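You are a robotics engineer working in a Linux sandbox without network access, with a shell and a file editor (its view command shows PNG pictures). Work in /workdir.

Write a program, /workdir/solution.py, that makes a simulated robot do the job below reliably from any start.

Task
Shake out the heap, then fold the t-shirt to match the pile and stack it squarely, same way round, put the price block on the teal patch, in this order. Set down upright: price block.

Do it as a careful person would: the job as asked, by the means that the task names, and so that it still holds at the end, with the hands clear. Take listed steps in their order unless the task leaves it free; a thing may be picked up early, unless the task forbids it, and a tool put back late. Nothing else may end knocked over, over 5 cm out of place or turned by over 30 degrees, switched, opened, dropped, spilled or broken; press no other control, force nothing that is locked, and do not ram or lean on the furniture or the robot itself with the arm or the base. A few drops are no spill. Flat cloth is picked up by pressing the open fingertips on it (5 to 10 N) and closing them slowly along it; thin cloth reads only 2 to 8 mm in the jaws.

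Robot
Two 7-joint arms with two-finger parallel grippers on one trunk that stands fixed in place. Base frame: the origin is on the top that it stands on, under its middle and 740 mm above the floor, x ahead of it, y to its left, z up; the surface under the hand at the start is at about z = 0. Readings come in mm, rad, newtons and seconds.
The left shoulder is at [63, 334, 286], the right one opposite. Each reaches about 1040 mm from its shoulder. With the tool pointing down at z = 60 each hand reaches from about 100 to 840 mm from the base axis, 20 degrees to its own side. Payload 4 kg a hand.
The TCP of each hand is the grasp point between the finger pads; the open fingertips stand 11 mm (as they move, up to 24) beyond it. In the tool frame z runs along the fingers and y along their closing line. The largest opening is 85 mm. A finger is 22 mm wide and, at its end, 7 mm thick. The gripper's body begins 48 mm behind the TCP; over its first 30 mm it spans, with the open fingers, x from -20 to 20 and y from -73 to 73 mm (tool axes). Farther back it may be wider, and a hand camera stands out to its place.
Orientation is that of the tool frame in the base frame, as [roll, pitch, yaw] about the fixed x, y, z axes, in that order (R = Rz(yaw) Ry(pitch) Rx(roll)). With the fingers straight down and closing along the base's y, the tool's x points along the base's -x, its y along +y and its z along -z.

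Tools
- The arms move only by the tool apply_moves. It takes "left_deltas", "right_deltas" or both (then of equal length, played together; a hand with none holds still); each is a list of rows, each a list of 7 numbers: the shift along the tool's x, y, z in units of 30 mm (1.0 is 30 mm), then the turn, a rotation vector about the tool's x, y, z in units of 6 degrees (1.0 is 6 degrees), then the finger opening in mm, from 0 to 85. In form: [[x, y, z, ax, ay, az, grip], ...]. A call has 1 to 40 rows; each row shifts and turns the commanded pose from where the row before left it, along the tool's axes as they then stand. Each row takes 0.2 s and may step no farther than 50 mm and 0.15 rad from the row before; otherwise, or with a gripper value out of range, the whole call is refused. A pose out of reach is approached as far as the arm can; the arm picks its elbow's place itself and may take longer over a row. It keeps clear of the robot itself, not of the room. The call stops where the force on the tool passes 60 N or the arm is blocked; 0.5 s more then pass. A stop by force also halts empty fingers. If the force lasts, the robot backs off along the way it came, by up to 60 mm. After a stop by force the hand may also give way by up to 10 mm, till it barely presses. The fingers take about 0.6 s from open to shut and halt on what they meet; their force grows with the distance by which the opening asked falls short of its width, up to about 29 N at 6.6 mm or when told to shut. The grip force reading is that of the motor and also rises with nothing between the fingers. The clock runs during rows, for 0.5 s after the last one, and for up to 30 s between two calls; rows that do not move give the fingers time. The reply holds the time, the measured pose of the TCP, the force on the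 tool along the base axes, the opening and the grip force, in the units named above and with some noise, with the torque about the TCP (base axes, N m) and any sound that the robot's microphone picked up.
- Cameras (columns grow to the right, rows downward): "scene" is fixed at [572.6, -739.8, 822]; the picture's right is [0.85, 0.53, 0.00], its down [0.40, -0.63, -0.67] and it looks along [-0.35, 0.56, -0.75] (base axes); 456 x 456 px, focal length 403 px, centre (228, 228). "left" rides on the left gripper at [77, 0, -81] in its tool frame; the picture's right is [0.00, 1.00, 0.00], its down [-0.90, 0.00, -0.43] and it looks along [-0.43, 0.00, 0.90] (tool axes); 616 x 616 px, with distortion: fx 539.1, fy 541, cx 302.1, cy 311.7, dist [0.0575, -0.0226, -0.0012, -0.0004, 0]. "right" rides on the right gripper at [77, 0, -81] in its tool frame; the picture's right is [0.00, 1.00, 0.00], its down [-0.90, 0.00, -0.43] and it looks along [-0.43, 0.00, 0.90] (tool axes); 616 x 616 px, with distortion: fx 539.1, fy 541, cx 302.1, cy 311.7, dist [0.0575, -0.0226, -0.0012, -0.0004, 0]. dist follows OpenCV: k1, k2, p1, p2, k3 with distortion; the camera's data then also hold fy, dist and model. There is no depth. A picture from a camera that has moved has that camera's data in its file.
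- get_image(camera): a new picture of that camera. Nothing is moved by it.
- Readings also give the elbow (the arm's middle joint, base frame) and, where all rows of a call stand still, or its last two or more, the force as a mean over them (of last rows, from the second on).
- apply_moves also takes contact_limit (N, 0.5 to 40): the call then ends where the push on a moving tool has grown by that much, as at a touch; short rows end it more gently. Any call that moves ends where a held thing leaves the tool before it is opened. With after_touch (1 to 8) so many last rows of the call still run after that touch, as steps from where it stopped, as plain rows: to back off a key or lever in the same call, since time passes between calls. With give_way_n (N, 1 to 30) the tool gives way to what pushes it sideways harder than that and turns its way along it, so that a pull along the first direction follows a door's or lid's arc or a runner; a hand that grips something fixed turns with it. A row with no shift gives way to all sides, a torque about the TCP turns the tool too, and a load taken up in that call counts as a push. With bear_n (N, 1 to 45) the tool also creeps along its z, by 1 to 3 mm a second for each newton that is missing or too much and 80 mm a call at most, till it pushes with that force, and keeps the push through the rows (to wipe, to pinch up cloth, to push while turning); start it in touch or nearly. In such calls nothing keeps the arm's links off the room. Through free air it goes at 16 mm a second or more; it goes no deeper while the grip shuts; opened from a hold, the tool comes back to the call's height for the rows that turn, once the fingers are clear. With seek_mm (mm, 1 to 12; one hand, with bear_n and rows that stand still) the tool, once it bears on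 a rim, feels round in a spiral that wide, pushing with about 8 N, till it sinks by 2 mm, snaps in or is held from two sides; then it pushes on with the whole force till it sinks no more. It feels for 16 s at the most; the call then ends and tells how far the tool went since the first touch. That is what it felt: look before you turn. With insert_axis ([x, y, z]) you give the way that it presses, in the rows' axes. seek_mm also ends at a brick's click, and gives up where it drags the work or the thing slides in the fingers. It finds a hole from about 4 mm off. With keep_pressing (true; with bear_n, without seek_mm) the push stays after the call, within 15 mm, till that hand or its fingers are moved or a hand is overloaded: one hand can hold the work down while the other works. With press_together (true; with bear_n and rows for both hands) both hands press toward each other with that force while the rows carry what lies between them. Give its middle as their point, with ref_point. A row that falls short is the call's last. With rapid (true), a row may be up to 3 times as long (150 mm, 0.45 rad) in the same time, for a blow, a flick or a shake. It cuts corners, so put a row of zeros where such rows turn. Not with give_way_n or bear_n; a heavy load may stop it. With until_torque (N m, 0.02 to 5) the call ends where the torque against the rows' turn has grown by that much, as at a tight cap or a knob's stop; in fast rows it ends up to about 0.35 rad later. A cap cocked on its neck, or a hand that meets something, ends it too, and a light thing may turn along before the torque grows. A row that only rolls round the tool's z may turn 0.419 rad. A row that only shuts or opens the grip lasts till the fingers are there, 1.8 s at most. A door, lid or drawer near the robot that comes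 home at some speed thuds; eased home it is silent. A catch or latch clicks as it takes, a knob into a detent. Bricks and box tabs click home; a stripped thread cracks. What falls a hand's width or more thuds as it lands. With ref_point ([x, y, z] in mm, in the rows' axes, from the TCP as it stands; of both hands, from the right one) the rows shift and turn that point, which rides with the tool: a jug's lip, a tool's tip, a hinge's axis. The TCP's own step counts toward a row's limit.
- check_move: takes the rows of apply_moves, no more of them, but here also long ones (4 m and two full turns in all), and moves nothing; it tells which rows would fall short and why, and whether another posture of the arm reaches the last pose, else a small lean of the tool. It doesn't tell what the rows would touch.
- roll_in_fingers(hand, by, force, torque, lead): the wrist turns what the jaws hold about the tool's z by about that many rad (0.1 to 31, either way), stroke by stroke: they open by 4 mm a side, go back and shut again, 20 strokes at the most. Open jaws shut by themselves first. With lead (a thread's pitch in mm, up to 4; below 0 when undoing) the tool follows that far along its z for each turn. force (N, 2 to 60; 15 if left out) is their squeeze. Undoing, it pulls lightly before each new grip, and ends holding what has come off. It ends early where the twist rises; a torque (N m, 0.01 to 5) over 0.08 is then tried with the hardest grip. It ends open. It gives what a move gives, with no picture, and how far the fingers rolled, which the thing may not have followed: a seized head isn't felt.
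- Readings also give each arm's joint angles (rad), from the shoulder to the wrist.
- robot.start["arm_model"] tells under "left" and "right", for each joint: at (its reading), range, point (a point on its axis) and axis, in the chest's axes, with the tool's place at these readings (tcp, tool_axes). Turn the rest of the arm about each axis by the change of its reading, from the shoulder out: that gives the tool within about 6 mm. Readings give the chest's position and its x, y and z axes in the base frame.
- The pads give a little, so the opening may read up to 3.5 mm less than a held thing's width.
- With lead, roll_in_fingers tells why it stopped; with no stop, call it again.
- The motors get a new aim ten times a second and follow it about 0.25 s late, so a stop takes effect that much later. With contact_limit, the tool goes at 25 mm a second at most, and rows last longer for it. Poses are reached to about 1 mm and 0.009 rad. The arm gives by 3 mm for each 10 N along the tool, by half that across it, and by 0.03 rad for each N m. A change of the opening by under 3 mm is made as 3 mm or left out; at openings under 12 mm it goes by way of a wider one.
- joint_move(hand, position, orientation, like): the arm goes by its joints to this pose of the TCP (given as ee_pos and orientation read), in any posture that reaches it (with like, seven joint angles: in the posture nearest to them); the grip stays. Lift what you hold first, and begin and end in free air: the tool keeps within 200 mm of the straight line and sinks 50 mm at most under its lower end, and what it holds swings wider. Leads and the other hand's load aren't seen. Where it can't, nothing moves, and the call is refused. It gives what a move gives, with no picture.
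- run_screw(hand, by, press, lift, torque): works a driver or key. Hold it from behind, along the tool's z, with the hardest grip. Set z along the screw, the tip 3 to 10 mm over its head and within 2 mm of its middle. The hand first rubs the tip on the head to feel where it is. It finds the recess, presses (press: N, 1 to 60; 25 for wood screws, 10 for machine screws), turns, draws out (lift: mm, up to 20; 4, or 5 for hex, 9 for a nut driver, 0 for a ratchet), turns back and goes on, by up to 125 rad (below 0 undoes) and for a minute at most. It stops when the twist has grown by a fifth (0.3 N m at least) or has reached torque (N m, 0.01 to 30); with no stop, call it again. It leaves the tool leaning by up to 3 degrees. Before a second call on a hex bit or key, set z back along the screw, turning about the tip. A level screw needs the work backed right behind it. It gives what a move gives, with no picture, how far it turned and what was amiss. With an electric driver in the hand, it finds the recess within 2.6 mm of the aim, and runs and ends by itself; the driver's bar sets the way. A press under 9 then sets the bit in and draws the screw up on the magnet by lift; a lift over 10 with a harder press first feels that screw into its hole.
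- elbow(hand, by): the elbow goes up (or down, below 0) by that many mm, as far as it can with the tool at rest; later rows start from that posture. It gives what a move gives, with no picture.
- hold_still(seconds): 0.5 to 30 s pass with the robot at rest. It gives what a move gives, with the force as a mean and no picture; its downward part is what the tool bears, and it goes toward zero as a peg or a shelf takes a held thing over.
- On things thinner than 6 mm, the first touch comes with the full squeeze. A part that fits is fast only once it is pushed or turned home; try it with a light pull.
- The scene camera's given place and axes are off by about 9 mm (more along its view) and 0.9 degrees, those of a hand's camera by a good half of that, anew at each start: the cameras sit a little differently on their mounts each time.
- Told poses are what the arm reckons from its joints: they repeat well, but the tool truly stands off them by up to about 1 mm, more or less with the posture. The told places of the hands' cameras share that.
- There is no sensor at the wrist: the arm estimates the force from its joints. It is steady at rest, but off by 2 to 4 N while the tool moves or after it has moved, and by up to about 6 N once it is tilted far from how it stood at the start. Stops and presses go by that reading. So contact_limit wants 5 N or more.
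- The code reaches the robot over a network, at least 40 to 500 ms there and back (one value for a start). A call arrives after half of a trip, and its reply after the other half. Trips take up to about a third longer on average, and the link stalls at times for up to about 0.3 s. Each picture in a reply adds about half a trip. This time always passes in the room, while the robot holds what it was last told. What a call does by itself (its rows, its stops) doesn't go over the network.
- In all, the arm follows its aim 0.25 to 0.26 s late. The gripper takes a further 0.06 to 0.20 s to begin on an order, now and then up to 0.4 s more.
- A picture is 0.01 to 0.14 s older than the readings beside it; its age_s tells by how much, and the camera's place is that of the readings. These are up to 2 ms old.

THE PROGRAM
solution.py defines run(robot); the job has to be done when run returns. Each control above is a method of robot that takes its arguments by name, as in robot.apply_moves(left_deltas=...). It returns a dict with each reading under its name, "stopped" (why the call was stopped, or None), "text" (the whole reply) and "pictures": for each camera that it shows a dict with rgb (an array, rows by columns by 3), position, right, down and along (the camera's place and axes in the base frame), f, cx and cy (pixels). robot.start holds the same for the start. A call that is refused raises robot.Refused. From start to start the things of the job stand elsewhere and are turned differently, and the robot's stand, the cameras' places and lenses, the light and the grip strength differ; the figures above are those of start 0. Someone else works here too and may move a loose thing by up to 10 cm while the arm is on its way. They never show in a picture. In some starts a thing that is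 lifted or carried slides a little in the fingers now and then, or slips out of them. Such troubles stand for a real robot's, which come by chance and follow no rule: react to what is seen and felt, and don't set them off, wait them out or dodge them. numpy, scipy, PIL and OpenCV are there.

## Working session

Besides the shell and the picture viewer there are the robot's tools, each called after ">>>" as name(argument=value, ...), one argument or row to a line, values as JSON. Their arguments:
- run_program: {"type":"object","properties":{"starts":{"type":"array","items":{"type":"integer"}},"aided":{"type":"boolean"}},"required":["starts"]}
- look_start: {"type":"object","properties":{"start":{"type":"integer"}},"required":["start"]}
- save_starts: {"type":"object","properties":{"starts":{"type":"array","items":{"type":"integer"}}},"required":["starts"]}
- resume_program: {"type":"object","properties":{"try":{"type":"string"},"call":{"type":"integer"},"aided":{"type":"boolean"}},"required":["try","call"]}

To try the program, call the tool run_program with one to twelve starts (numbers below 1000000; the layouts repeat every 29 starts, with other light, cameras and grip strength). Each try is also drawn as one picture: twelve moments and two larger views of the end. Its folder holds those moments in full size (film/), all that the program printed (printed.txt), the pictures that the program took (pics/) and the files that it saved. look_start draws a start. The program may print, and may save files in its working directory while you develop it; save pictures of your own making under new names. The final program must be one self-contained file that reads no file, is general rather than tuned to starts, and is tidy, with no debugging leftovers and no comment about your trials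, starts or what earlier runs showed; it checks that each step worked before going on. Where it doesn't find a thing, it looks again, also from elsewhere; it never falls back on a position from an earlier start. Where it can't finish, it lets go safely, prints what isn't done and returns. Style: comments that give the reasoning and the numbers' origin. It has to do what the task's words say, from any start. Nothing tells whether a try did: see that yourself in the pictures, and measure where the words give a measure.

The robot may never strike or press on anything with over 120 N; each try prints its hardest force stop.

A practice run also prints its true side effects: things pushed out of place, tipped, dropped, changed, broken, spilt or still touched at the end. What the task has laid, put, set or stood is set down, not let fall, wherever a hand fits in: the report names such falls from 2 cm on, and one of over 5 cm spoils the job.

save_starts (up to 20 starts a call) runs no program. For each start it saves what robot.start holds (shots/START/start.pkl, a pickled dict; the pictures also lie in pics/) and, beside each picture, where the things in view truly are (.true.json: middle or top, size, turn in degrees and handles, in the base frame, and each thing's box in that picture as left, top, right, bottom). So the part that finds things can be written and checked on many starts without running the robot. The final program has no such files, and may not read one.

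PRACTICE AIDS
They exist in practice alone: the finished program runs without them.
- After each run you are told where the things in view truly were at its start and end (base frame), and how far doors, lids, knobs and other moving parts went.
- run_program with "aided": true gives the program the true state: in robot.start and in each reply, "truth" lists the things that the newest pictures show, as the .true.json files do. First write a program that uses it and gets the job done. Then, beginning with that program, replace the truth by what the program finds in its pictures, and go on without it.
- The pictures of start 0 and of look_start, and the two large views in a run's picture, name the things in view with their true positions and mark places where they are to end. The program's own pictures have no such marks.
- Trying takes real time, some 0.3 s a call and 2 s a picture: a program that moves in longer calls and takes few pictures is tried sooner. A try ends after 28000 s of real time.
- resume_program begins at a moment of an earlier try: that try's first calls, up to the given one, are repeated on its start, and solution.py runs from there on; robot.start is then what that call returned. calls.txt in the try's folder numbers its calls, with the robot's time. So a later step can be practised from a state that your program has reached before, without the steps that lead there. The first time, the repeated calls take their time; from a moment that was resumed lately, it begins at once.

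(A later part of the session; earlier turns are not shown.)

View /workdir/tmp/m.png

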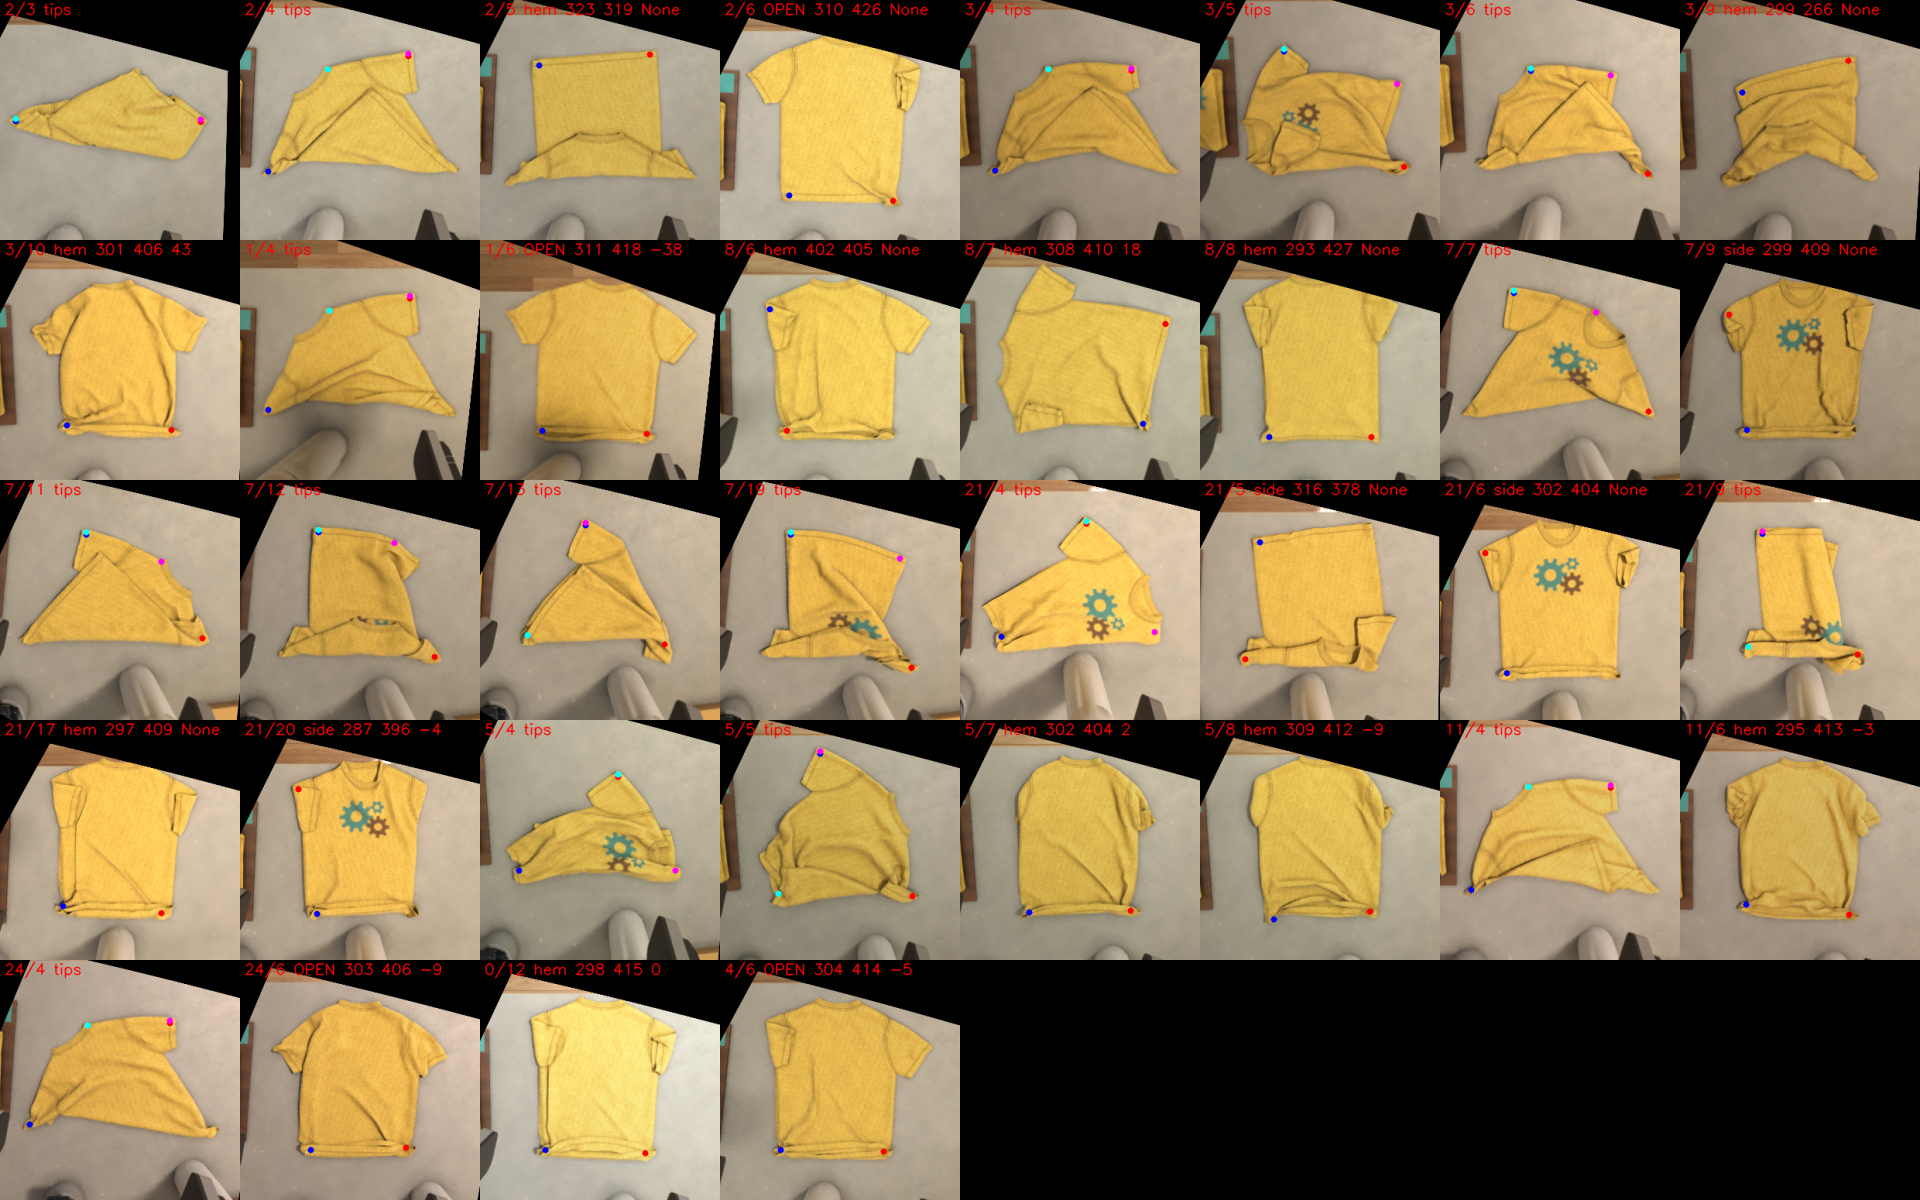

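```bash
cd /workdir; ls -la dev; cat dev/build.sh; cat dev/p0_head.py dev/p1_motion.py
```

```text
total 172
drwxr-xr-x 3 agent agent  4096 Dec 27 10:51 .
drwxr-xr-x 8 agent agent  4096 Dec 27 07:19 ..
-rwxr-xr-x 1 agent agent   135 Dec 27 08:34 build.sh
-rw-r--r-- 1 agent agent   705 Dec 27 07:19 e1.py
-rw-r--r-- 1 agent agent   852 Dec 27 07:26 e2.py
-rw-r--r-- 1 agent agent  1783 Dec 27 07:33 e3.py
-rw-r--r-- 1 agent agent  2552 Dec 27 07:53 e4.py
-rw-r--r-- 1 agent agent   570 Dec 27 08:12 e5.py
-rw-r--r-- 1 agent agent   515 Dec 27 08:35 e6.py
-rw-r--r-- 1 agent agent  1250 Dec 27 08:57 e7.py
-rw-r--r-- 1 agent agent  1599 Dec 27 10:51 e8.py
-rw-r--r-- 1 agent agent  3685 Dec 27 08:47 fake.py
-rw-r--r-- 1 agent agent   539 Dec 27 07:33 ids.py
-rw-r--r-- 1 agent agent  1263 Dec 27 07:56 kin.py
-rw-r--r-- 1 agent agent  4449 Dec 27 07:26 lib0.py
-rw-r--r-- 1 agent agent  6921 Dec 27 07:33 lib1.py
-rw-r--r-- 1 agent agent   755 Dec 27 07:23 mont.py
-rw-r--r-- 1 agent agent  1215 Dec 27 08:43 off.py
drwxr-xr-x 2 agent agent  4096 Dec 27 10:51 old
-rw-r--r-- 1 agent agent   364 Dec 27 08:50 p0_head.py
-rw-r--r-- 1 agent agent 15086 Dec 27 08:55 p1_motion.py
-rw-r--r-- 1 agent agent  9024 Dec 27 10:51 p2_vision.py
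-rw-r--r-- 1 agent agent  5788 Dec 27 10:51 p2b_things.py
-rw-r--r-- 1 agent agent 18290 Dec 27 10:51 p3_job.py
-rw-r--r-- 1 agent agent  5631 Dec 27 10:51 p4_fold.py
-rw-r--r-- 1 agent agent  2810 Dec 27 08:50 p5_run.py
-rw-r--r-- 1 agent agent   795 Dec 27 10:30 sheet.py
-rw-r--r-- 1 agent agent  2003 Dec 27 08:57 tail_dev.py
-rw-r--r-- 1 agent agent  2115 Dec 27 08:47 tail_log.py
-rw-r--r-- 1 agent agent  1301 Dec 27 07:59 vis0.py
#!/bin/sh
cd /workdir/dev; cat p0_head.py p1_motion.py p2_vision.py p2b_things.py p3_job.py p4_fold.py p5_run.py "$@" > ../solution.py
"""Shake out a t-shirt, fold it like those on the pile, stack it, and set the price block."""
import functools
import itertools

import cv2
import numpy as np
from scipy import ndimage, optimize
from scipy.spatial.transform import Rotation

# The t-shirt as it lies flat (mm). Lengths are mm and angles degrees throughout.
BODY_WIDTH, BODY_LENGTH = 320.0, 415.0


# ---------------------------------------------------------------------------
# Moving the hands
#
# A pose is [x, y, z, yaw, lean_x, lean_y]. At yaw 0 the fingers close along y
# and the hand's camera is on the robot's side. The lean is the horizontal
# direction toward which the fingers point, times their angle from straight down.
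# ---------------------------------------------------------------------------

HANDS = ("left", "right")
OTHER = {"left": "right", "right": "left"}
SHOULDER = {"left": np.array([60.0, 330, 286]), "right": np.array([60.0, -330, 286])}
UPPER_ARM, FOREARM, WRIST_TO_TCP = 421.0, 314.0, 310.0  # from robot.start["arm_model"]
TIP = 24.0  # nearly shut fingertips stand this far beyond the TCP
CAMERA_PLACE = np.array([77.0, 0, -81])
CAMERA_LOOK = np.array([-0.267, 0, 0.964])  # 10 degrees above the picture's middle, clear of the fingers
LEANS = np.array([(a, b) for a in range(-81, 82, 3) for b in range(-81, 82, 3) if np.hypot(a, b) <= 81], float)
# Balls that enclose wrist, gripper, cameras and lastly the fingers: x, y, z in the tool frame, and radius.
HAND_BALLS = np.array([(0, 0, -300, 48), (0, 0, -245, 48), (0, 0, -190, 48), (0, 0, -140, 46), (0, 0, -95, 43),
                       (0, 40, -55, 26), (0, -40, -55, 26), (78, 0, -88, 29), (55, 0, -165, 46),
                       (0, 16, -5, 20), (0, -16, -5, 20)], float)
# The post and the arms' feet: x, y, radius and height.
PILLARS = np.array([(0, 0, 35, 2000), (60, 330, 50, 360), (60, -330, 50, 360)], float)


class Trouble(Exception):
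    """A step did not go as planned; things have to be looked at afresh."""


def unit(v):
    v = np.asarray(v, float)
    return v / max(np.linalg.norm(v), 1e-9)


def heading(degrees):
    return np.array([np.cos(np.radians(degrees)), np.sin(np.radians(degrees))])


def bearing(v):
    return float(np.degrees(np.arctan2(v[1], v[0])))


def left_of(v):
    return np.array([-v[1], v[0]])


def shifted(pose, x=0.0, y=0.0, z=0.0):
    return np.array(pose, float) + [x, y, z, 0, 0, 0]


def tool_axes(yaw, leans):
    """The tool's axes as columns, for one lean or for many."""
    leans, (c, s) = np.radians(leans), heading(yaw)
    tilt = Rotation.from_rotvec(np.stack([leans[..., 1], -leans[..., 0], 0 * leans[..., 0]], -1))
    return tilt.as_matrix() @ np.array([[-c, -s, 0], [-s, c, 0], [0, 0, -1]])


def pointing(leans):
    """The fingers' direction, for one lean or for many."""
    leans = np.radians(leans)
    angle = np.linalg.norm(leans, axis=-1, keepdims=True)
    return np.concatenate([leans * np.sinc(angle / np.pi), -np.cos(angle)], -1)


def arm_angles(wrist):
    """How steeply upper arm and forearm rise (rad) with the elbow up, for a wrist seen from the shoulder."""
    span = np.linalg.norm(wrist, axis=-1)
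    rise = np.arcsin(wrist[..., 2] / span)

    def corner(near, far):
        return np.arccos(np.clip((span ** 2 + near ** 2 - far ** 2) / (2 * span * near), -1, 1))

    return rise + corner(UPPER_ARM, FOREARM), rise - corner(FOREARM, UPPER_ARM)


def arm_balls(hand, pose):
    """Balls (x, y, z, radius) that enclose the whole arm."""
    shoulder, wrist = SHOULDER[hand], pose[:3] - WRIST_TO_TCP * pointing(pose[4:])
    upper, _ = arm_angles(wrist - shoulder)
    elbow = shoulder + UPPER_ARM * np.r_[unit((wrist - shoulder)[:2]) * np.cos(upper), np.sin(upper)]
    links = np.vstack([np.linspace(shoulder, elbow, 8), np.linspace(elbow, wrist, 6)])
    return np.vstack([np.c_[links, np.full(len(links), 56.0)],
                      np.c_[pose[:3] + HAND_BALLS[:, :3] @ tool_axes(pose[3], pose[4:]).T, HAND_BALLS[:, 3]]])


def room_between(a, b):
    return (np.linalg.norm(a[:, None, :3] - b[:, :3], axis=-1) - a[:, None, 3] - b[:, 3]).min()


def gap(poses):
    return room_between(*(arm_balls(hand, poses[hand]) for hand in HANDS))


def best_together(choices):
    """Of each hand's (cost, pose) choices, the cheapest that leave room between the arms."""
    choices = {hand: sorted(found, key=lambda choice: choice[0])[:150] for hand, found in choices.items()}
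    if len(choices) == 1:
        return {hand: found[0][1] for hand, found in choices.items()}
    left, right = choices["left"], choices["right"]
    balls = functools.cache(lambda hand, i: arm_balls(hand, choices[hand][i][1]))
    costs = np.add.outer([cost for cost, _ in left], [cost for cost, _ in right])
    for i, j in zip(*np.unravel_index(np.argsort(costs, axis=None), costs.shape)):
        if room_between(balls("left", i), balls("right", j)) > 25:
            return {"left": left[i][1], "right": right[j][1]}
    raise Trouble("the hands cannot come that close together")


class Arms:
    """Finds poses that the arms can take, turns way points into rows and plays them."""

    def __init__(self, robot):
        self.robot = robot
        self.forward = np.array([1.0, 0])  # across the table, away from the wall behind it
        self.pose, self.grip, self.reading = {}, {}, robot.start
        for hand in HANDS:
            width = robot.start[hand + "_gripper_width"]
            self.grip[hand] = float(min(round(width), 85)) if width > 25 else 0.0
        self._take(robot.start)
        self.rows, self.end = [], dict(self.pose)

    def _take(self, reply):
        self.reading = reply
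        for hand in HANDS:
            axes = Rotation.from_euler("xyz", reply[hand + "_orientation"]).as_matrix()
            lean = unit(axes[:2, 2]) * np.degrees(np.arccos(np.clip(-axes[2, 2], -1, 1)))
            yaw = -bearing((tool_axes(0, lean).T @ axes)[:2, 0])
            # The last joint stops where the camera faces the shoulder, so yaws run from -50 to 310.
            self.pose[hand] = np.array([*reply[hand + "_ee_pos"], (yaw + 50) % 360 - 50, *lean])

    def width(self, hand):
        return self.reading[hand + "_gripper_width"]

    # ----- poses

    def strain(self, hand, places, yaw, leans):
        """By how much (roughly mm) each pose lies outside the arm's easy range, elbow up."""
        axes = tool_axes(yaw, leans)
        fingers = axes[..., 2]
        wrist = places - WRIST_TO_TCP * fingers - SHOULDER[hand]
        span, out = np.linalg.norm(wrist, axis=-1), np.linalg.norm(wrist[..., :2], axis=-1) + 1e-6
        upper, fore = arm_angles(wrist)
        along = (wrist * fingers)[..., :2].sum(-1) / out * np.cos(fore) + fingers[..., 2] * np.sin(fore)
        bend = np.degrees(np.arccos(np.clip(along, -1, 1)))
        roll = yaw - 180 - np.degrees(np.arctan2(wrist[..., 1], wrist[..., 0]))
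        # The elbow's range allows a span of 243 to 735 mm; the wrist bends by 117 degrees and rolls by
        # 175. With the upper arm upright two shoulder joints line up, and the elbow drifts sideways.
        over = [span - 712, 258 - span, 4 * (bend - 110), 2 * (np.abs(roll) - 150), 2 * (np.degrees(upper) - 78)]
        # Walls may stand right behind the arms' feet and to the left of them.
        balls = places[..., None, :] + HAND_BALLS[:, :3] @ np.swapaxes(axes, -1, -2)
        radii = HAND_BALLS[:, 3]
        for outward, room in ((-self.forward, 35), (left_of(self.forward), 95)):
            over.append((balls[..., :2] @ outward + radii).max(-1) - (PILLARS[:, :2] @ outward).max() - room)
        for x, y, radius, height in PILLARS:
            beside = np.hypot(balls[..., 0] - x, balls[..., 1] - y) - radius
            over.append(15 + (radii - np.maximum(beside, balls[..., 2] - height)).max(-1))
        over.append(4 + (radii - balls[..., 2])[..., :-2].max(-1))
        return np.maximum(over, 0).sum(0)

    def within_reach(self, hand, pose):
        """The pose with its lean changed as little as the arm needs."""
        pose = np.array(pose, float)
        if self.strain(hand, pose[:3], pose[3], pose[4:]) > 3:
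            cost = 3 * self.strain(hand, pose[:3], pose[3], LEANS) + np.linalg.norm(LEANS - pose[4:], axis=1)
            pose[4:] = LEANS[np.argmin(cost)]
        return pose

    def view_pose(self, hand, target, distance, yaw, other):
        """A pose from which the hand's camera looks at the target as steeply as the arm allows,
        clear of the other hand's pose; from less far, if need be."""
        axes = tool_axes(yaw, LEANS)
        look, found = axes @ CAMERA_LOOK, []
        slant = np.degrees(np.arccos(np.clip(-look[:, 2], -1, 1)))
        for nearer in (0, 30, 60, 100):
            places = target - (distance - nearer) * look - axes @ CAMERA_PLACE
            easy = (self.strain(hand, places, yaw, LEANS) < 3) & (places[:, 2] > 140) & (slant < 55)
            found += [(slant[i] + nearer / 6, np.array([*places[i], yaw, *LEANS[i]])) for i in np.flatnonzero(easy)]
        other = arm_balls(OTHER[hand], other)
        for _, pose in sorted(found, key=lambda choice: choice[0]):
            if room_between(arm_balls(hand, pose), other) > 60:
                return pose
        raise Trouble(f"the {hand} camera cannot get there")

    def tip_poses(self, hand, point, yaw, leans, count):
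        """The few cheapest (cost, pose) that put the fingertips at the point."""
        places = point - TIP * pointing(leans)
        sizes = np.linalg.norm(leans, axis=1)
        places[:, 2] += 11 * np.sin(np.radians(sizes))  # a leaning finger, 22 mm wide, touches with a corner
        cost = (5 * self.strain(hand, places, yaw, leans) + sizes
                + 0.4 * np.linalg.norm(leans - self.end[hand][4:], axis=1))
        return [(cost[i], np.array([*places[i], yaw, *leans[i]])) for i in np.argsort(cost)[:count]]

    def pinch_poses(self, hand, point, closing, strictness):
        """Choices for closing along a line. The tool may lean only about that line, or one fingertip
        would stay in the air; where that won't do, the line is turned."""
        found = []
        for yaw in range(60, 261, 8):
            off_line = abs((yaw - bearing(closing)) % 180 - 90)
            found += [(cost + strictness * off_line + 0.15 * abs(yaw - 135), pose) for cost, pose in
                      self.tip_poses(hand, point, yaw, np.arange(-48.0, 49, 4)[:, None] * heading(yaw), 10)]
        return found

    # ----- moves

    def to(self, goals, grip=None, step=48.0, turn=8.0, exact=False):
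        """Queue a straight move; a row takes 0.2 s and may go 50 mm and 8.6 degrees.
        Unless exact, the tools lean on the way as the arms need."""
        grip = {} if grip is None else {hand: grip for hand in goals}

        def eased(poses):
            return poses if exact else {hand: self.within_reach(hand, pose) for hand, pose in poses.items()}

        def between(a, b):
            count = max([1] + [int(np.ceil(max(np.linalg.norm(b[h][:3] - a[h][:3]) / step,
                                               np.linalg.norm(b[h][3:] - a[h][3:]) / turn))) for h in b])
            return [{h: a[h] + (b[h] - a[h]) * i / count for h in b} for i in range(1, count + 1)]

        rows, last = [], dict(self.end)
        for station in between(last, eased(goals)) if goals else ():
            for poses in between(last, eased(station)):
                if gap({**last, **poses}) < min(5, gap(last) - 1):
                    self.forget()
                    raise Trouble("the arms would meet")
                last = {**last, **poses}
                rows.append((last, grip, set(goals)))
        self.rows, self.end = self.rows + rows, last
        return self

    def fingers(self, hands, *openings):
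        """Queue one row for each opening, with the hands at rest."""
        for opening in openings:
            self.rows.append((self.end, {hand: opening for hand in hands}, set(hands)))
        return self

    def forget(self):
        self.rows, self.end = [], dict(self.pose)

    def play(self, guarded=False, **options):
        """Run what is queued. Unless guarded, a stop or a pose not reached is trouble."""
        rows, calls = self.rows, int(np.ceil(len(self.rows) / 40))
        try:
            for k in range(calls):
                part = rows[k * len(rows) // calls:(k + 1) * len(rows) // calls]
                hands = set().union(*(row[2] for row in part))
                stopped = self._call(part, hands, options)["stopped"]
                if stopped and (not guarded or "left the tool" in stopped):
                    raise Trouble(stopped)
                if stopped:
                    break
                for hand in hands:
                    if not guarded and np.linalg.norm(self.pose[hand][:3] - part[-1][0][hand][:3]) > 20:
                        raise Trouble(f"the {hand} hand fell short")
        finally:
            self.forget()

    def _call(self, part, hands, options):
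        deltas, most = {}, 3 if options.get("rapid") else 1
        for hand in hands:
            pose, deltas[hand] = self.pose[hand], []
            place, axes = pose[:3], tool_axes(pose[3], pose[4:])
            for poses, grip, _ in part:
                pose, self.grip[hand] = poses[hand], float(grip.get(hand, self.grip[hand]))
                # Capped at a row's limits, in case the hand stands a little off the plan.
                shift = axes.T @ (pose[:3] - place)
                shift *= min(1, 49.5 * most / max(np.linalg.norm(shift), 1e-9))
                turn = Rotation.from_matrix(axes.T @ tool_axes(pose[3], pose[4:])).as_rotvec()
                turn *= min(1, 0.148 * most / max(np.linalg.norm(turn), 1e-9))
                place, axes = place + axes @ shift, axes @ Rotation.from_rotvec(turn).as_matrix()
                deltas[hand].append([*(shift / 30).tolist(), *(np.degrees(turn) / 6).tolist(), self.grip[hand]])
        self._take(self.robot.apply_moves(**{hand + "_deltas": d for hand, d in deltas.items()}, **options))
        return self.reading

    def swing(self, hand, pose):
        """Go by the joints, into the plain elbow-up posture that the rows are planned for."""
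        pose, side = self.within_reach(hand, pose), 1 if hand == "right" else -1
        azimuth = bearing(pose[:3] - WRIST_TO_TCP * pointing(pose[4:]) - SHOULDER[hand])
        like = np.radians([side * azimuth, 25, 0, 75, 0, 75, side * (pose[3] - azimuth - 180)])
        angles = Rotation.from_matrix(tool_axes(pose[3], pose[4:])).as_euler("xyz")
        try:
            self._take(self.robot.joint_move(hand=hand, position=pose[:3].tolist(),
                                             orientation=angles.tolist(), like=like.tolist()))
        except self.robot.Refused as refusal:
            raise Trouble(f"the {hand} arm cannot swing: {refusal}") from None
        finally:
            self.forget()

    def raise_elbows(self):
        """Over many moves an elbow sinks sideways, toward a wall or the other arm."""
        for hand in HANDS:
            wrist = self.pose[hand][:3] - WRIST_TO_TCP * pointing(self.pose[hand][4:]) - SHOULDER[hand]
            elbow = np.array(self.reading[hand + "_elbow"]) - SHOULDER[hand]
            sunk = UPPER_ARM * np.sin(arm_angles(wrist)[0]) - elbow[2]
            if abs(elbow[:2] @ left_of(unit(wrist[:2]))) > 45 and sunk > 10:
                self._take(self.robot.elbow(hand=hand, by=float(sunk)))
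        self.forget()
```

```bash
cd /workdir; cat dev/p2_vision.py dev/p2b_things.py
```

```text
# ---------------------------------------------------------------------------
# Seeing
#
# Pictures are redrawn as maps of a level plane: rows run along x, columns along y.
# ---------------------------------------------------------------------------

CELL = 2.0
MAP_CORNER, MAP_SHAPE = np.array([-160.0, -1060.0]), (560, 860)
MAP_XY = MAP_CORNER + CELL * np.moveaxis(np.indices(MAP_SHAPE), 0, -1)


def project(picture, points):
    offset = np.asarray(points, float) - picture["position"]
    depth = np.maximum(offset @ picture["along"], 1e-3)
    x, y = offset @ picture["right"] / depth, offset @ picture["down"] / depth
    k1, k2, p1, p2, _ = picture.get("dist", (0, 0, 0, 0, 0))
    r2 = np.minimum(x * x + y * y, 1.2)  # the lens model only holds within the picture
    gain = 1 + k1 * r2 + k2 * r2 * r2
    x, y = (x * gain + 2 * p1 * x * y + p2 * (r2 + 2 * x * x),
            y * gain + p1 * (r2 + 2 * y * y) + 2 * p2 * x * y)
    return np.stack([picture["cx"] + picture["f"] * x,
                     picture["cy"] + picture.get("fy", picture["f"]) * y], -1)


def disc(radius):
    size = 2 * int(round(radius / CELL)) + 1
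    return cv2.getStructuringElement(cv2.MORPH_ELLIPSE, (size, size))


def morph(mask, operation, radius):
    return cv2.morphologyEx(mask.astype(np.uint8), operation, disc(radius)) > 0


def distance_to(mask):
    return np.minimum(cv2.distanceTransform((~mask).astype(np.uint8), cv2.DIST_L2, 5), 1000) * CELL


def grown(mask, radius):
    return distance_to(mask) <= radius


def blobs(mask, least_area):
    """The connected parts of at least that many square mm, the largest first."""
    count, labels, stats, _ = cv2.connectedComponentsWithStats(mask.astype(np.uint8))
    order = 1 + np.argsort(-stats[1:count, cv2.CC_STAT_AREA])
    return [labels == i for i in order if stats[i, cv2.CC_STAT_AREA] * CELL ** 2 >= least_area]


def area(mask):
    return np.count_nonzero(mask) * CELL ** 2


def middle(mask):
    return MAP_XY[mask].mean(0)


def outline(mask):
    contours, _ = cv2.findContours(mask.astype(np.uint8), cv2.RETR_EXTERNAL, cv2.CHAIN_APPROX_NONE)
    return MAP_CORNER + CELL * max(contours, key=len)[:, 0, ::-1]


def polygon(corners):
    mask = np.zeros(MAP_SHAPE, np.uint8)
    cv2.fillPoly(mask, [np.round((np.asarray(corners) - MAP_CORNER) / CELL)[:, ::-1].astype(np.int32)], 1)
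    return mask > 0


def value_at(layer, points):
    index = np.round((np.asarray(points) - MAP_CORNER) / CELL).astype(int)
    return layer[np.clip(index[..., 0], 0, MAP_SHAPE[0] - 1), np.clip(index[..., 1], 0, MAP_SHAPE[1] - 1)]


class View:
    """One picture as a map at a height, with its colours told apart.

    Colours are the logarithms of red/green and green/blue, less those of the grey table in the
    same camera, which takes out light and colour cast. In these terms the shirts are
    (0.15, 0.65), the floor (0.2, 0.22), the board (0.31, 0.25), the price block (0.27, 0.4),
    kraft card (0.2, 0.42) and teal (-0.64, 0)."""

    def __init__(self, picture, grey=None, height=4.0):
        self.picture, self.height = picture, height
        pixels = project(picture, np.dstack([MAP_XY, np.full(MAP_SHAPE, height)])).astype(np.float32)
        rgb = picture["rgb"].astype(np.float32)
        clear = np.ones(rgb.shape[:2], np.uint8)
        if "dist" in picture:  # the hand's own fingers are the dark parts low in the picture
            dark = rgb.max(2) < 0.55 * np.percentile(rgb[..., 1], 70)
            dark[:int(0.57 * len(dark))] = False
            dark = cv2.morphologyEx(dark.astype(np.uint8), cv2.MORPH_OPEN, np.ones((7, 7), np.uint8))
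            _, labels = cv2.connectedComponents(dark)
            for label in set(labels[-1]) - {0}:
                hull = cv2.convexHull(cv2.findNonZero((labels == label).astype(np.uint8)))
                cv2.fillPoly(clear, [hull], 0)
            clear = cv2.erode(clear, np.ones((9, 9), np.uint8))
        self.seen = cv2.remap(clear, pixels[..., 0], pixels[..., 1], cv2.INTER_NEAREST) > 0
        self.rgb = cv2.remap(cv2.GaussianBlur(rgb, (0, 0), 0.7), pixels[..., 0], pixels[..., 1], cv2.INTER_LINEAR)
        logs = np.log(self.rgb + 4)
        colour = logs[..., :2] - logs[..., 1:]
        self.light = logs[..., 1]
        self.grey = self._table_colour(colour) if grey is None else grey
        red, yellow = np.moveaxis(colour - self.grey, -1, 0)
        self.table = self.seen & (np.hypot(red, yellow) < 0.11) & (self.rgb[..., 1] > 55)
        self.yellow = self.seen & (yellow > 0.3) & (yellow - 1.5 * red > 0.23) & (red > -0.2)
        self.teal = self.seen & (red < -0.3) & (self.rgb[..., 1] > 45)
        self.orange = self.seen & ~self.yellow & (red > 0.13) & (yellow > 0.28)

    def _table_colour(self, colour):
        """The commonest pale colour within reach in front of the robot."""
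        near = self.seen & (MAP_XY[..., 0] > 110) & (MAP_XY[..., 0] < 520) & (np.abs(MAP_XY[..., 1] + 100) < 600)
        pale = colour[near & (np.abs(colour - 0.1) < 0.25).all(-1) & (self.rgb[..., 1] > 70)]
        if len(pale) < 500:
            raise Trouble("the table is not in the picture")
        grey = np.median(pale, 0)
        for radius in (0.2, 0.1, 0.06):
            close = np.linalg.norm(pale - grey, axis=1) < radius
            grey = np.median(pale[close], 0) if close.any() else grey
        return grey

    def whole(self, shape):
        """Whether no part of the shape is cut off by the picture's edge or a finger."""
        return area(grown(shape, 5) & ~self.seen) < 40

    def covered_by(self, corners, top):
        """The part of the map that a thing with this ground plan and height hides."""
        camera = self.picture["position"]
        raised = camera[:2] + (corners - camera[:2]) * (camera[2] - self.height) / (camera[2] - top)
        return polygon(cv2.convexHull(np.vstack([corners, raised]).astype(np.float32))[:, 0])

    def garments(self, leave_out=False):
        """Yellow things the size of a shirt, with their prints filled in."""
        cloth = morph(self.yellow & np.logical_not(leave_out), cv2.MORPH_OPEN, 2)
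        printed = self.teal & grown(cloth, 25)
        found = []
        for part in blobs(morph(cloth, cv2.MORPH_CLOSE, 2), 4000):
            hull = polygon(cv2.convexHull(outline(part).astype(np.float32))[:, 0])
            part = morph(part | (printed & hull), cv2.MORPH_CLOSE, 4)
            found.append(ndimage.binary_fill_holes(part))
        return found


def find_hem(shape, light):
    """The two hem corners if the hem lies out in the open: a straight edge of the body's width,
    with straight sides square to it. Its stitching tells it from a fold."""
    points = outline(shape)
    corners = cv2.approxPolyDP(points.astype(np.float32), 9, True)[:, 0]
    inside = cv2.distanceTransform(shape.astype(np.uint8), cv2.DIST_L2, 5) * CELL
    outside = cv2.distanceTransform((~shape).astype(np.uint8), cv2.DIST_L2, 5) * CELL
    off_edge = np.maximum(inside, outside) - CELL
    best = None
    for a, b in itertools.permutations(corners, 2):
        length, along = np.linalg.norm(b - a), unit(b - a)
        inward = left_of(along)
        if not 0.84 * BODY_WIDTH < length < 1.06 * BODY_WIDTH or (middle(shape) - a) @ inward < 70:
            continue
        hem = a + np.linspace(0.03, 0.97, 40)[:, None] * (b - a)
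        misfit = [value_at(off_edge, hem).max()]
        for corner in (a, b):
            misfit.append(min(value_at(off_edge, corner + np.linspace(10, 110, 12)[:, None]
                                       * heading(bearing(inward) + skew)).max() for skew in range(-15, 16, 5)))
        if misfit[0] > 16 or max(misfit[1:]) > 12:
            continue
        cost = sum(misfit) + 0.1 * abs(length - BODY_WIDTH) - 250 * stitching(inside, light, hem, inward)
        if best is None or cost < best[0]:
            best = cost, a, b
    return None if best is None else (best[1].astype(float), best[2].astype(float))


def stitching(inside, light, edge, inward):
    """How much darker than its surroundings the darkest line 10 to 24 mm within an edge is."""
    patch = edge[4:-4, None] + np.arange(-12.0, 50, CELL)[None, :, None] * inward
    patch = np.repeat(patch, 5, 0) + np.tile(np.arange(-2, 3)[:, None, None] * CELL * left_of(inward), (len(patch), 1, 1))
    depth, shade = value_at(inside, patch), value_at(light, patch)
    profile = np.array([np.median(shade[np.abs(depth - d) <= 1]) if (np.abs(depth - d) <= 1).any() else np.nan
                        for d in range(6, 32, 2)])
    return float(np.nan_to_num(np.nanmedian(profile) - np.nanmin(profile[2:10])))


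def tip_of(shape, direction_score, inset=16.0):
    """Where to pinch the end of the cloth that scores highest, and the line across it."""
    points = outline(shape)
    end = points[np.argmax(direction_score(points))]
    distance = np.linalg.norm(MAP_XY - end, axis=-1)
    outward = unit(end - middle(shape & (distance < 60)))
    near = shape & (distance < 1.7 * inset)
    return middle(near), left_of(outward)


def rectangle(shape):
    """Middle, direction of the long side, length and width."""
    centre, (a, b), angle = cv2.minAreaRect(outline(shape).astype(np.float32))
    return np.array(centre), heading(angle if a >= b else angle + 90), max(a, b), min(a, b)


def box(centre, along, length, width):
    return np.array([centre + i * length / 2 * along + j * width / 2 * left_of(along)
                     for i, j in ((1, 1), (-1, 1), (-1, -1), (1, -1))])


def find_pile(view):
    """Middle, direction from the collar to the fold, length and width of the top shirt."""
    for shape in view.garments():
        centre, along, length, width = rectangle(shape)
        printed = shape & view.teal
        if (view.whole(shape) and 190 < length < 265 and 150 < width < 215
                and area(shape) > 0.87 * length * width and area(printed) > 1000):
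            # The chest print lies in the half away from the collar.
            return centre, along * np.sign((middle(printed) - centre) @ along), length, width
    return None


def find_patch(view):
    """Middle and long direction of the one teal thing that is a plain rectangle."""
    for shape in blobs(morph(view.teal, cv2.MORPH_OPEN, 2), 2500):
        _, along, length, width = rectangle(shape)
        if view.whole(shape) and 65 < length < 95 and 40 < width < 62 and area(shape) > 0.88 * length * width:
            return middle(shape), along
    return None


def find_block(view):
    """Middle and long direction of the block's top, 50 x 26 mm; from aside a flank shows too."""
    for shape in blobs(morph(view.orange, cv2.MORPH_OPEN, 4), 800):
        centre, along, length, width = rectangle(shape)
        around = grown(shape, 10) & ~shape
        if (view.whole(shape) and 42 < length < 72 and 19 < width < 46
                and area(shape) > 0.75 * length * width and area(around & view.yellow) < 0.5 * area(around)):
            return centre, along
    return None


def remounted(picture, error):
    """The picture with its camera shifted and turned, in its own axes, by the mount's error."""
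    axes = np.column_stack([picture[name] for name in ("right", "down", "along")])
    right, down, along = (axes @ Rotation.from_rotvec(np.radians(error[3:])).as_matrix()).T
    return {**picture, "position": picture["position"] + axes @ error[:3],
            "right": right, "down": down, "along": along}


def mount_error(sightings, height):
    """The error that makes all sightings of one point agree, given (picture, apparent place)."""
    def misfit(error):
        places = []
        for picture, place in sightings:
            true, ray = remounted(picture, error), np.array([*place, height]) - picture["position"]
            ray = sum(true[name] * (ray @ picture[name]) for name in ("right", "down", "along"))
            places.append((true["position"] + ray * (height - true["position"][2]) / ray[2])[:2])
        # A sighting is good to about 1 mm; mounts are off by about 6 mm and half a degree.
        return np.r_[(places - np.mean(places, 0)).ravel(), error[:3] / 6, error[3:] / 0.5]

    return optimize.least_squares(misfit, np.zeros(6), loss="soft_l1", f_scale=2).x


def furthest(shape, direction, among=lambda points: True):
    """The point of the outline that lies furthest in a direction."""
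    points = outline(shape)
    return points[np.argmax(np.where(among(points), points @ direction, -np.inf))]


class Body:
    """The spread shirt's own axes: up from the middle of the hem, and across to the left."""

    def __init__(self, shape, a, b):
        self.shape, self.width = shape, 0.0
        self.origin, self.up = (a + b) / 2, unit(left_of(b - a))
        for _ in range(2):  # the hem's corners may be curled, so go by the straight sides
            up, across = self.own(outline(shape)).T
            side, hem = (up > 50) & (up < 220) & (np.abs(across) > 100), (up < 50) & (np.abs(across) < 110)
            if min((side & (across > 0)).sum(), (side & (across < 0)).sum(), hem.sum()) < 30:
                break
            slope, left, right = np.linalg.lstsq(np.c_[up, across > 0, across < 0][side], across[side], rcond=None)[0]
            self.origin, self.width = self.place(np.median(up[hem]), (left + right) / 2), left - right
            self.up = unit(self.up + slope * left_of(self.up))
        up, across = self.own(outline(shape)).T
        self.length = up[np.abs(across) < 100].max(initial=0)
        self.collar = self._collar()

    def _collar(self):
        """How far across the collar lies: the hull bridges its dip from one neck point to the other."""
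        hull = self.own(cv2.convexHull(outline(self.shape).astype(np.float32))[:, 0])
        hull = hull[hull[:, 0] > self.length - 30]
        spans = [(a, b) for a, b in zip(hull, np.roll(hull, 1, 0)) if 75 < abs(a[1] - b[1]) < 130]
        if not spans:
            return None
        a, b = max(spans, key=lambda span: span[0][0] + span[1][0])
        return (a[1] + b[1]) / 2

    def own(self, points):
        return (points - self.origin) @ np.array([self.up, left_of(self.up)]).T

    def place(self, up, across):
        return self.origin + up * self.up + across * left_of(self.up)

    def corner(self, shape, side):
        """The hem's corner on the left (1) or right (-1)."""
        return furthest(shape, side * left_of(self.up) - self.up, lambda points: self.own(points)[:, 0] < 130)

    def is_whole(self):
        return (0.8 < self.width / BODY_WIDTH < 1.1 and self.length > 0.87 * BODY_LENGTH
                and area(self.shape) > 0.75 * BODY_WIDTH * BODY_LENGTH)

    def lies_open(self):
        return (self.up[0] > 0.97 and self.width > 0.94 * BODY_WIDTH and self.length > 0.94 * BODY_LENGTH
                and area(self.shape) > 0.93 * BODY_WIDTH * BODY_LENGTH)
```

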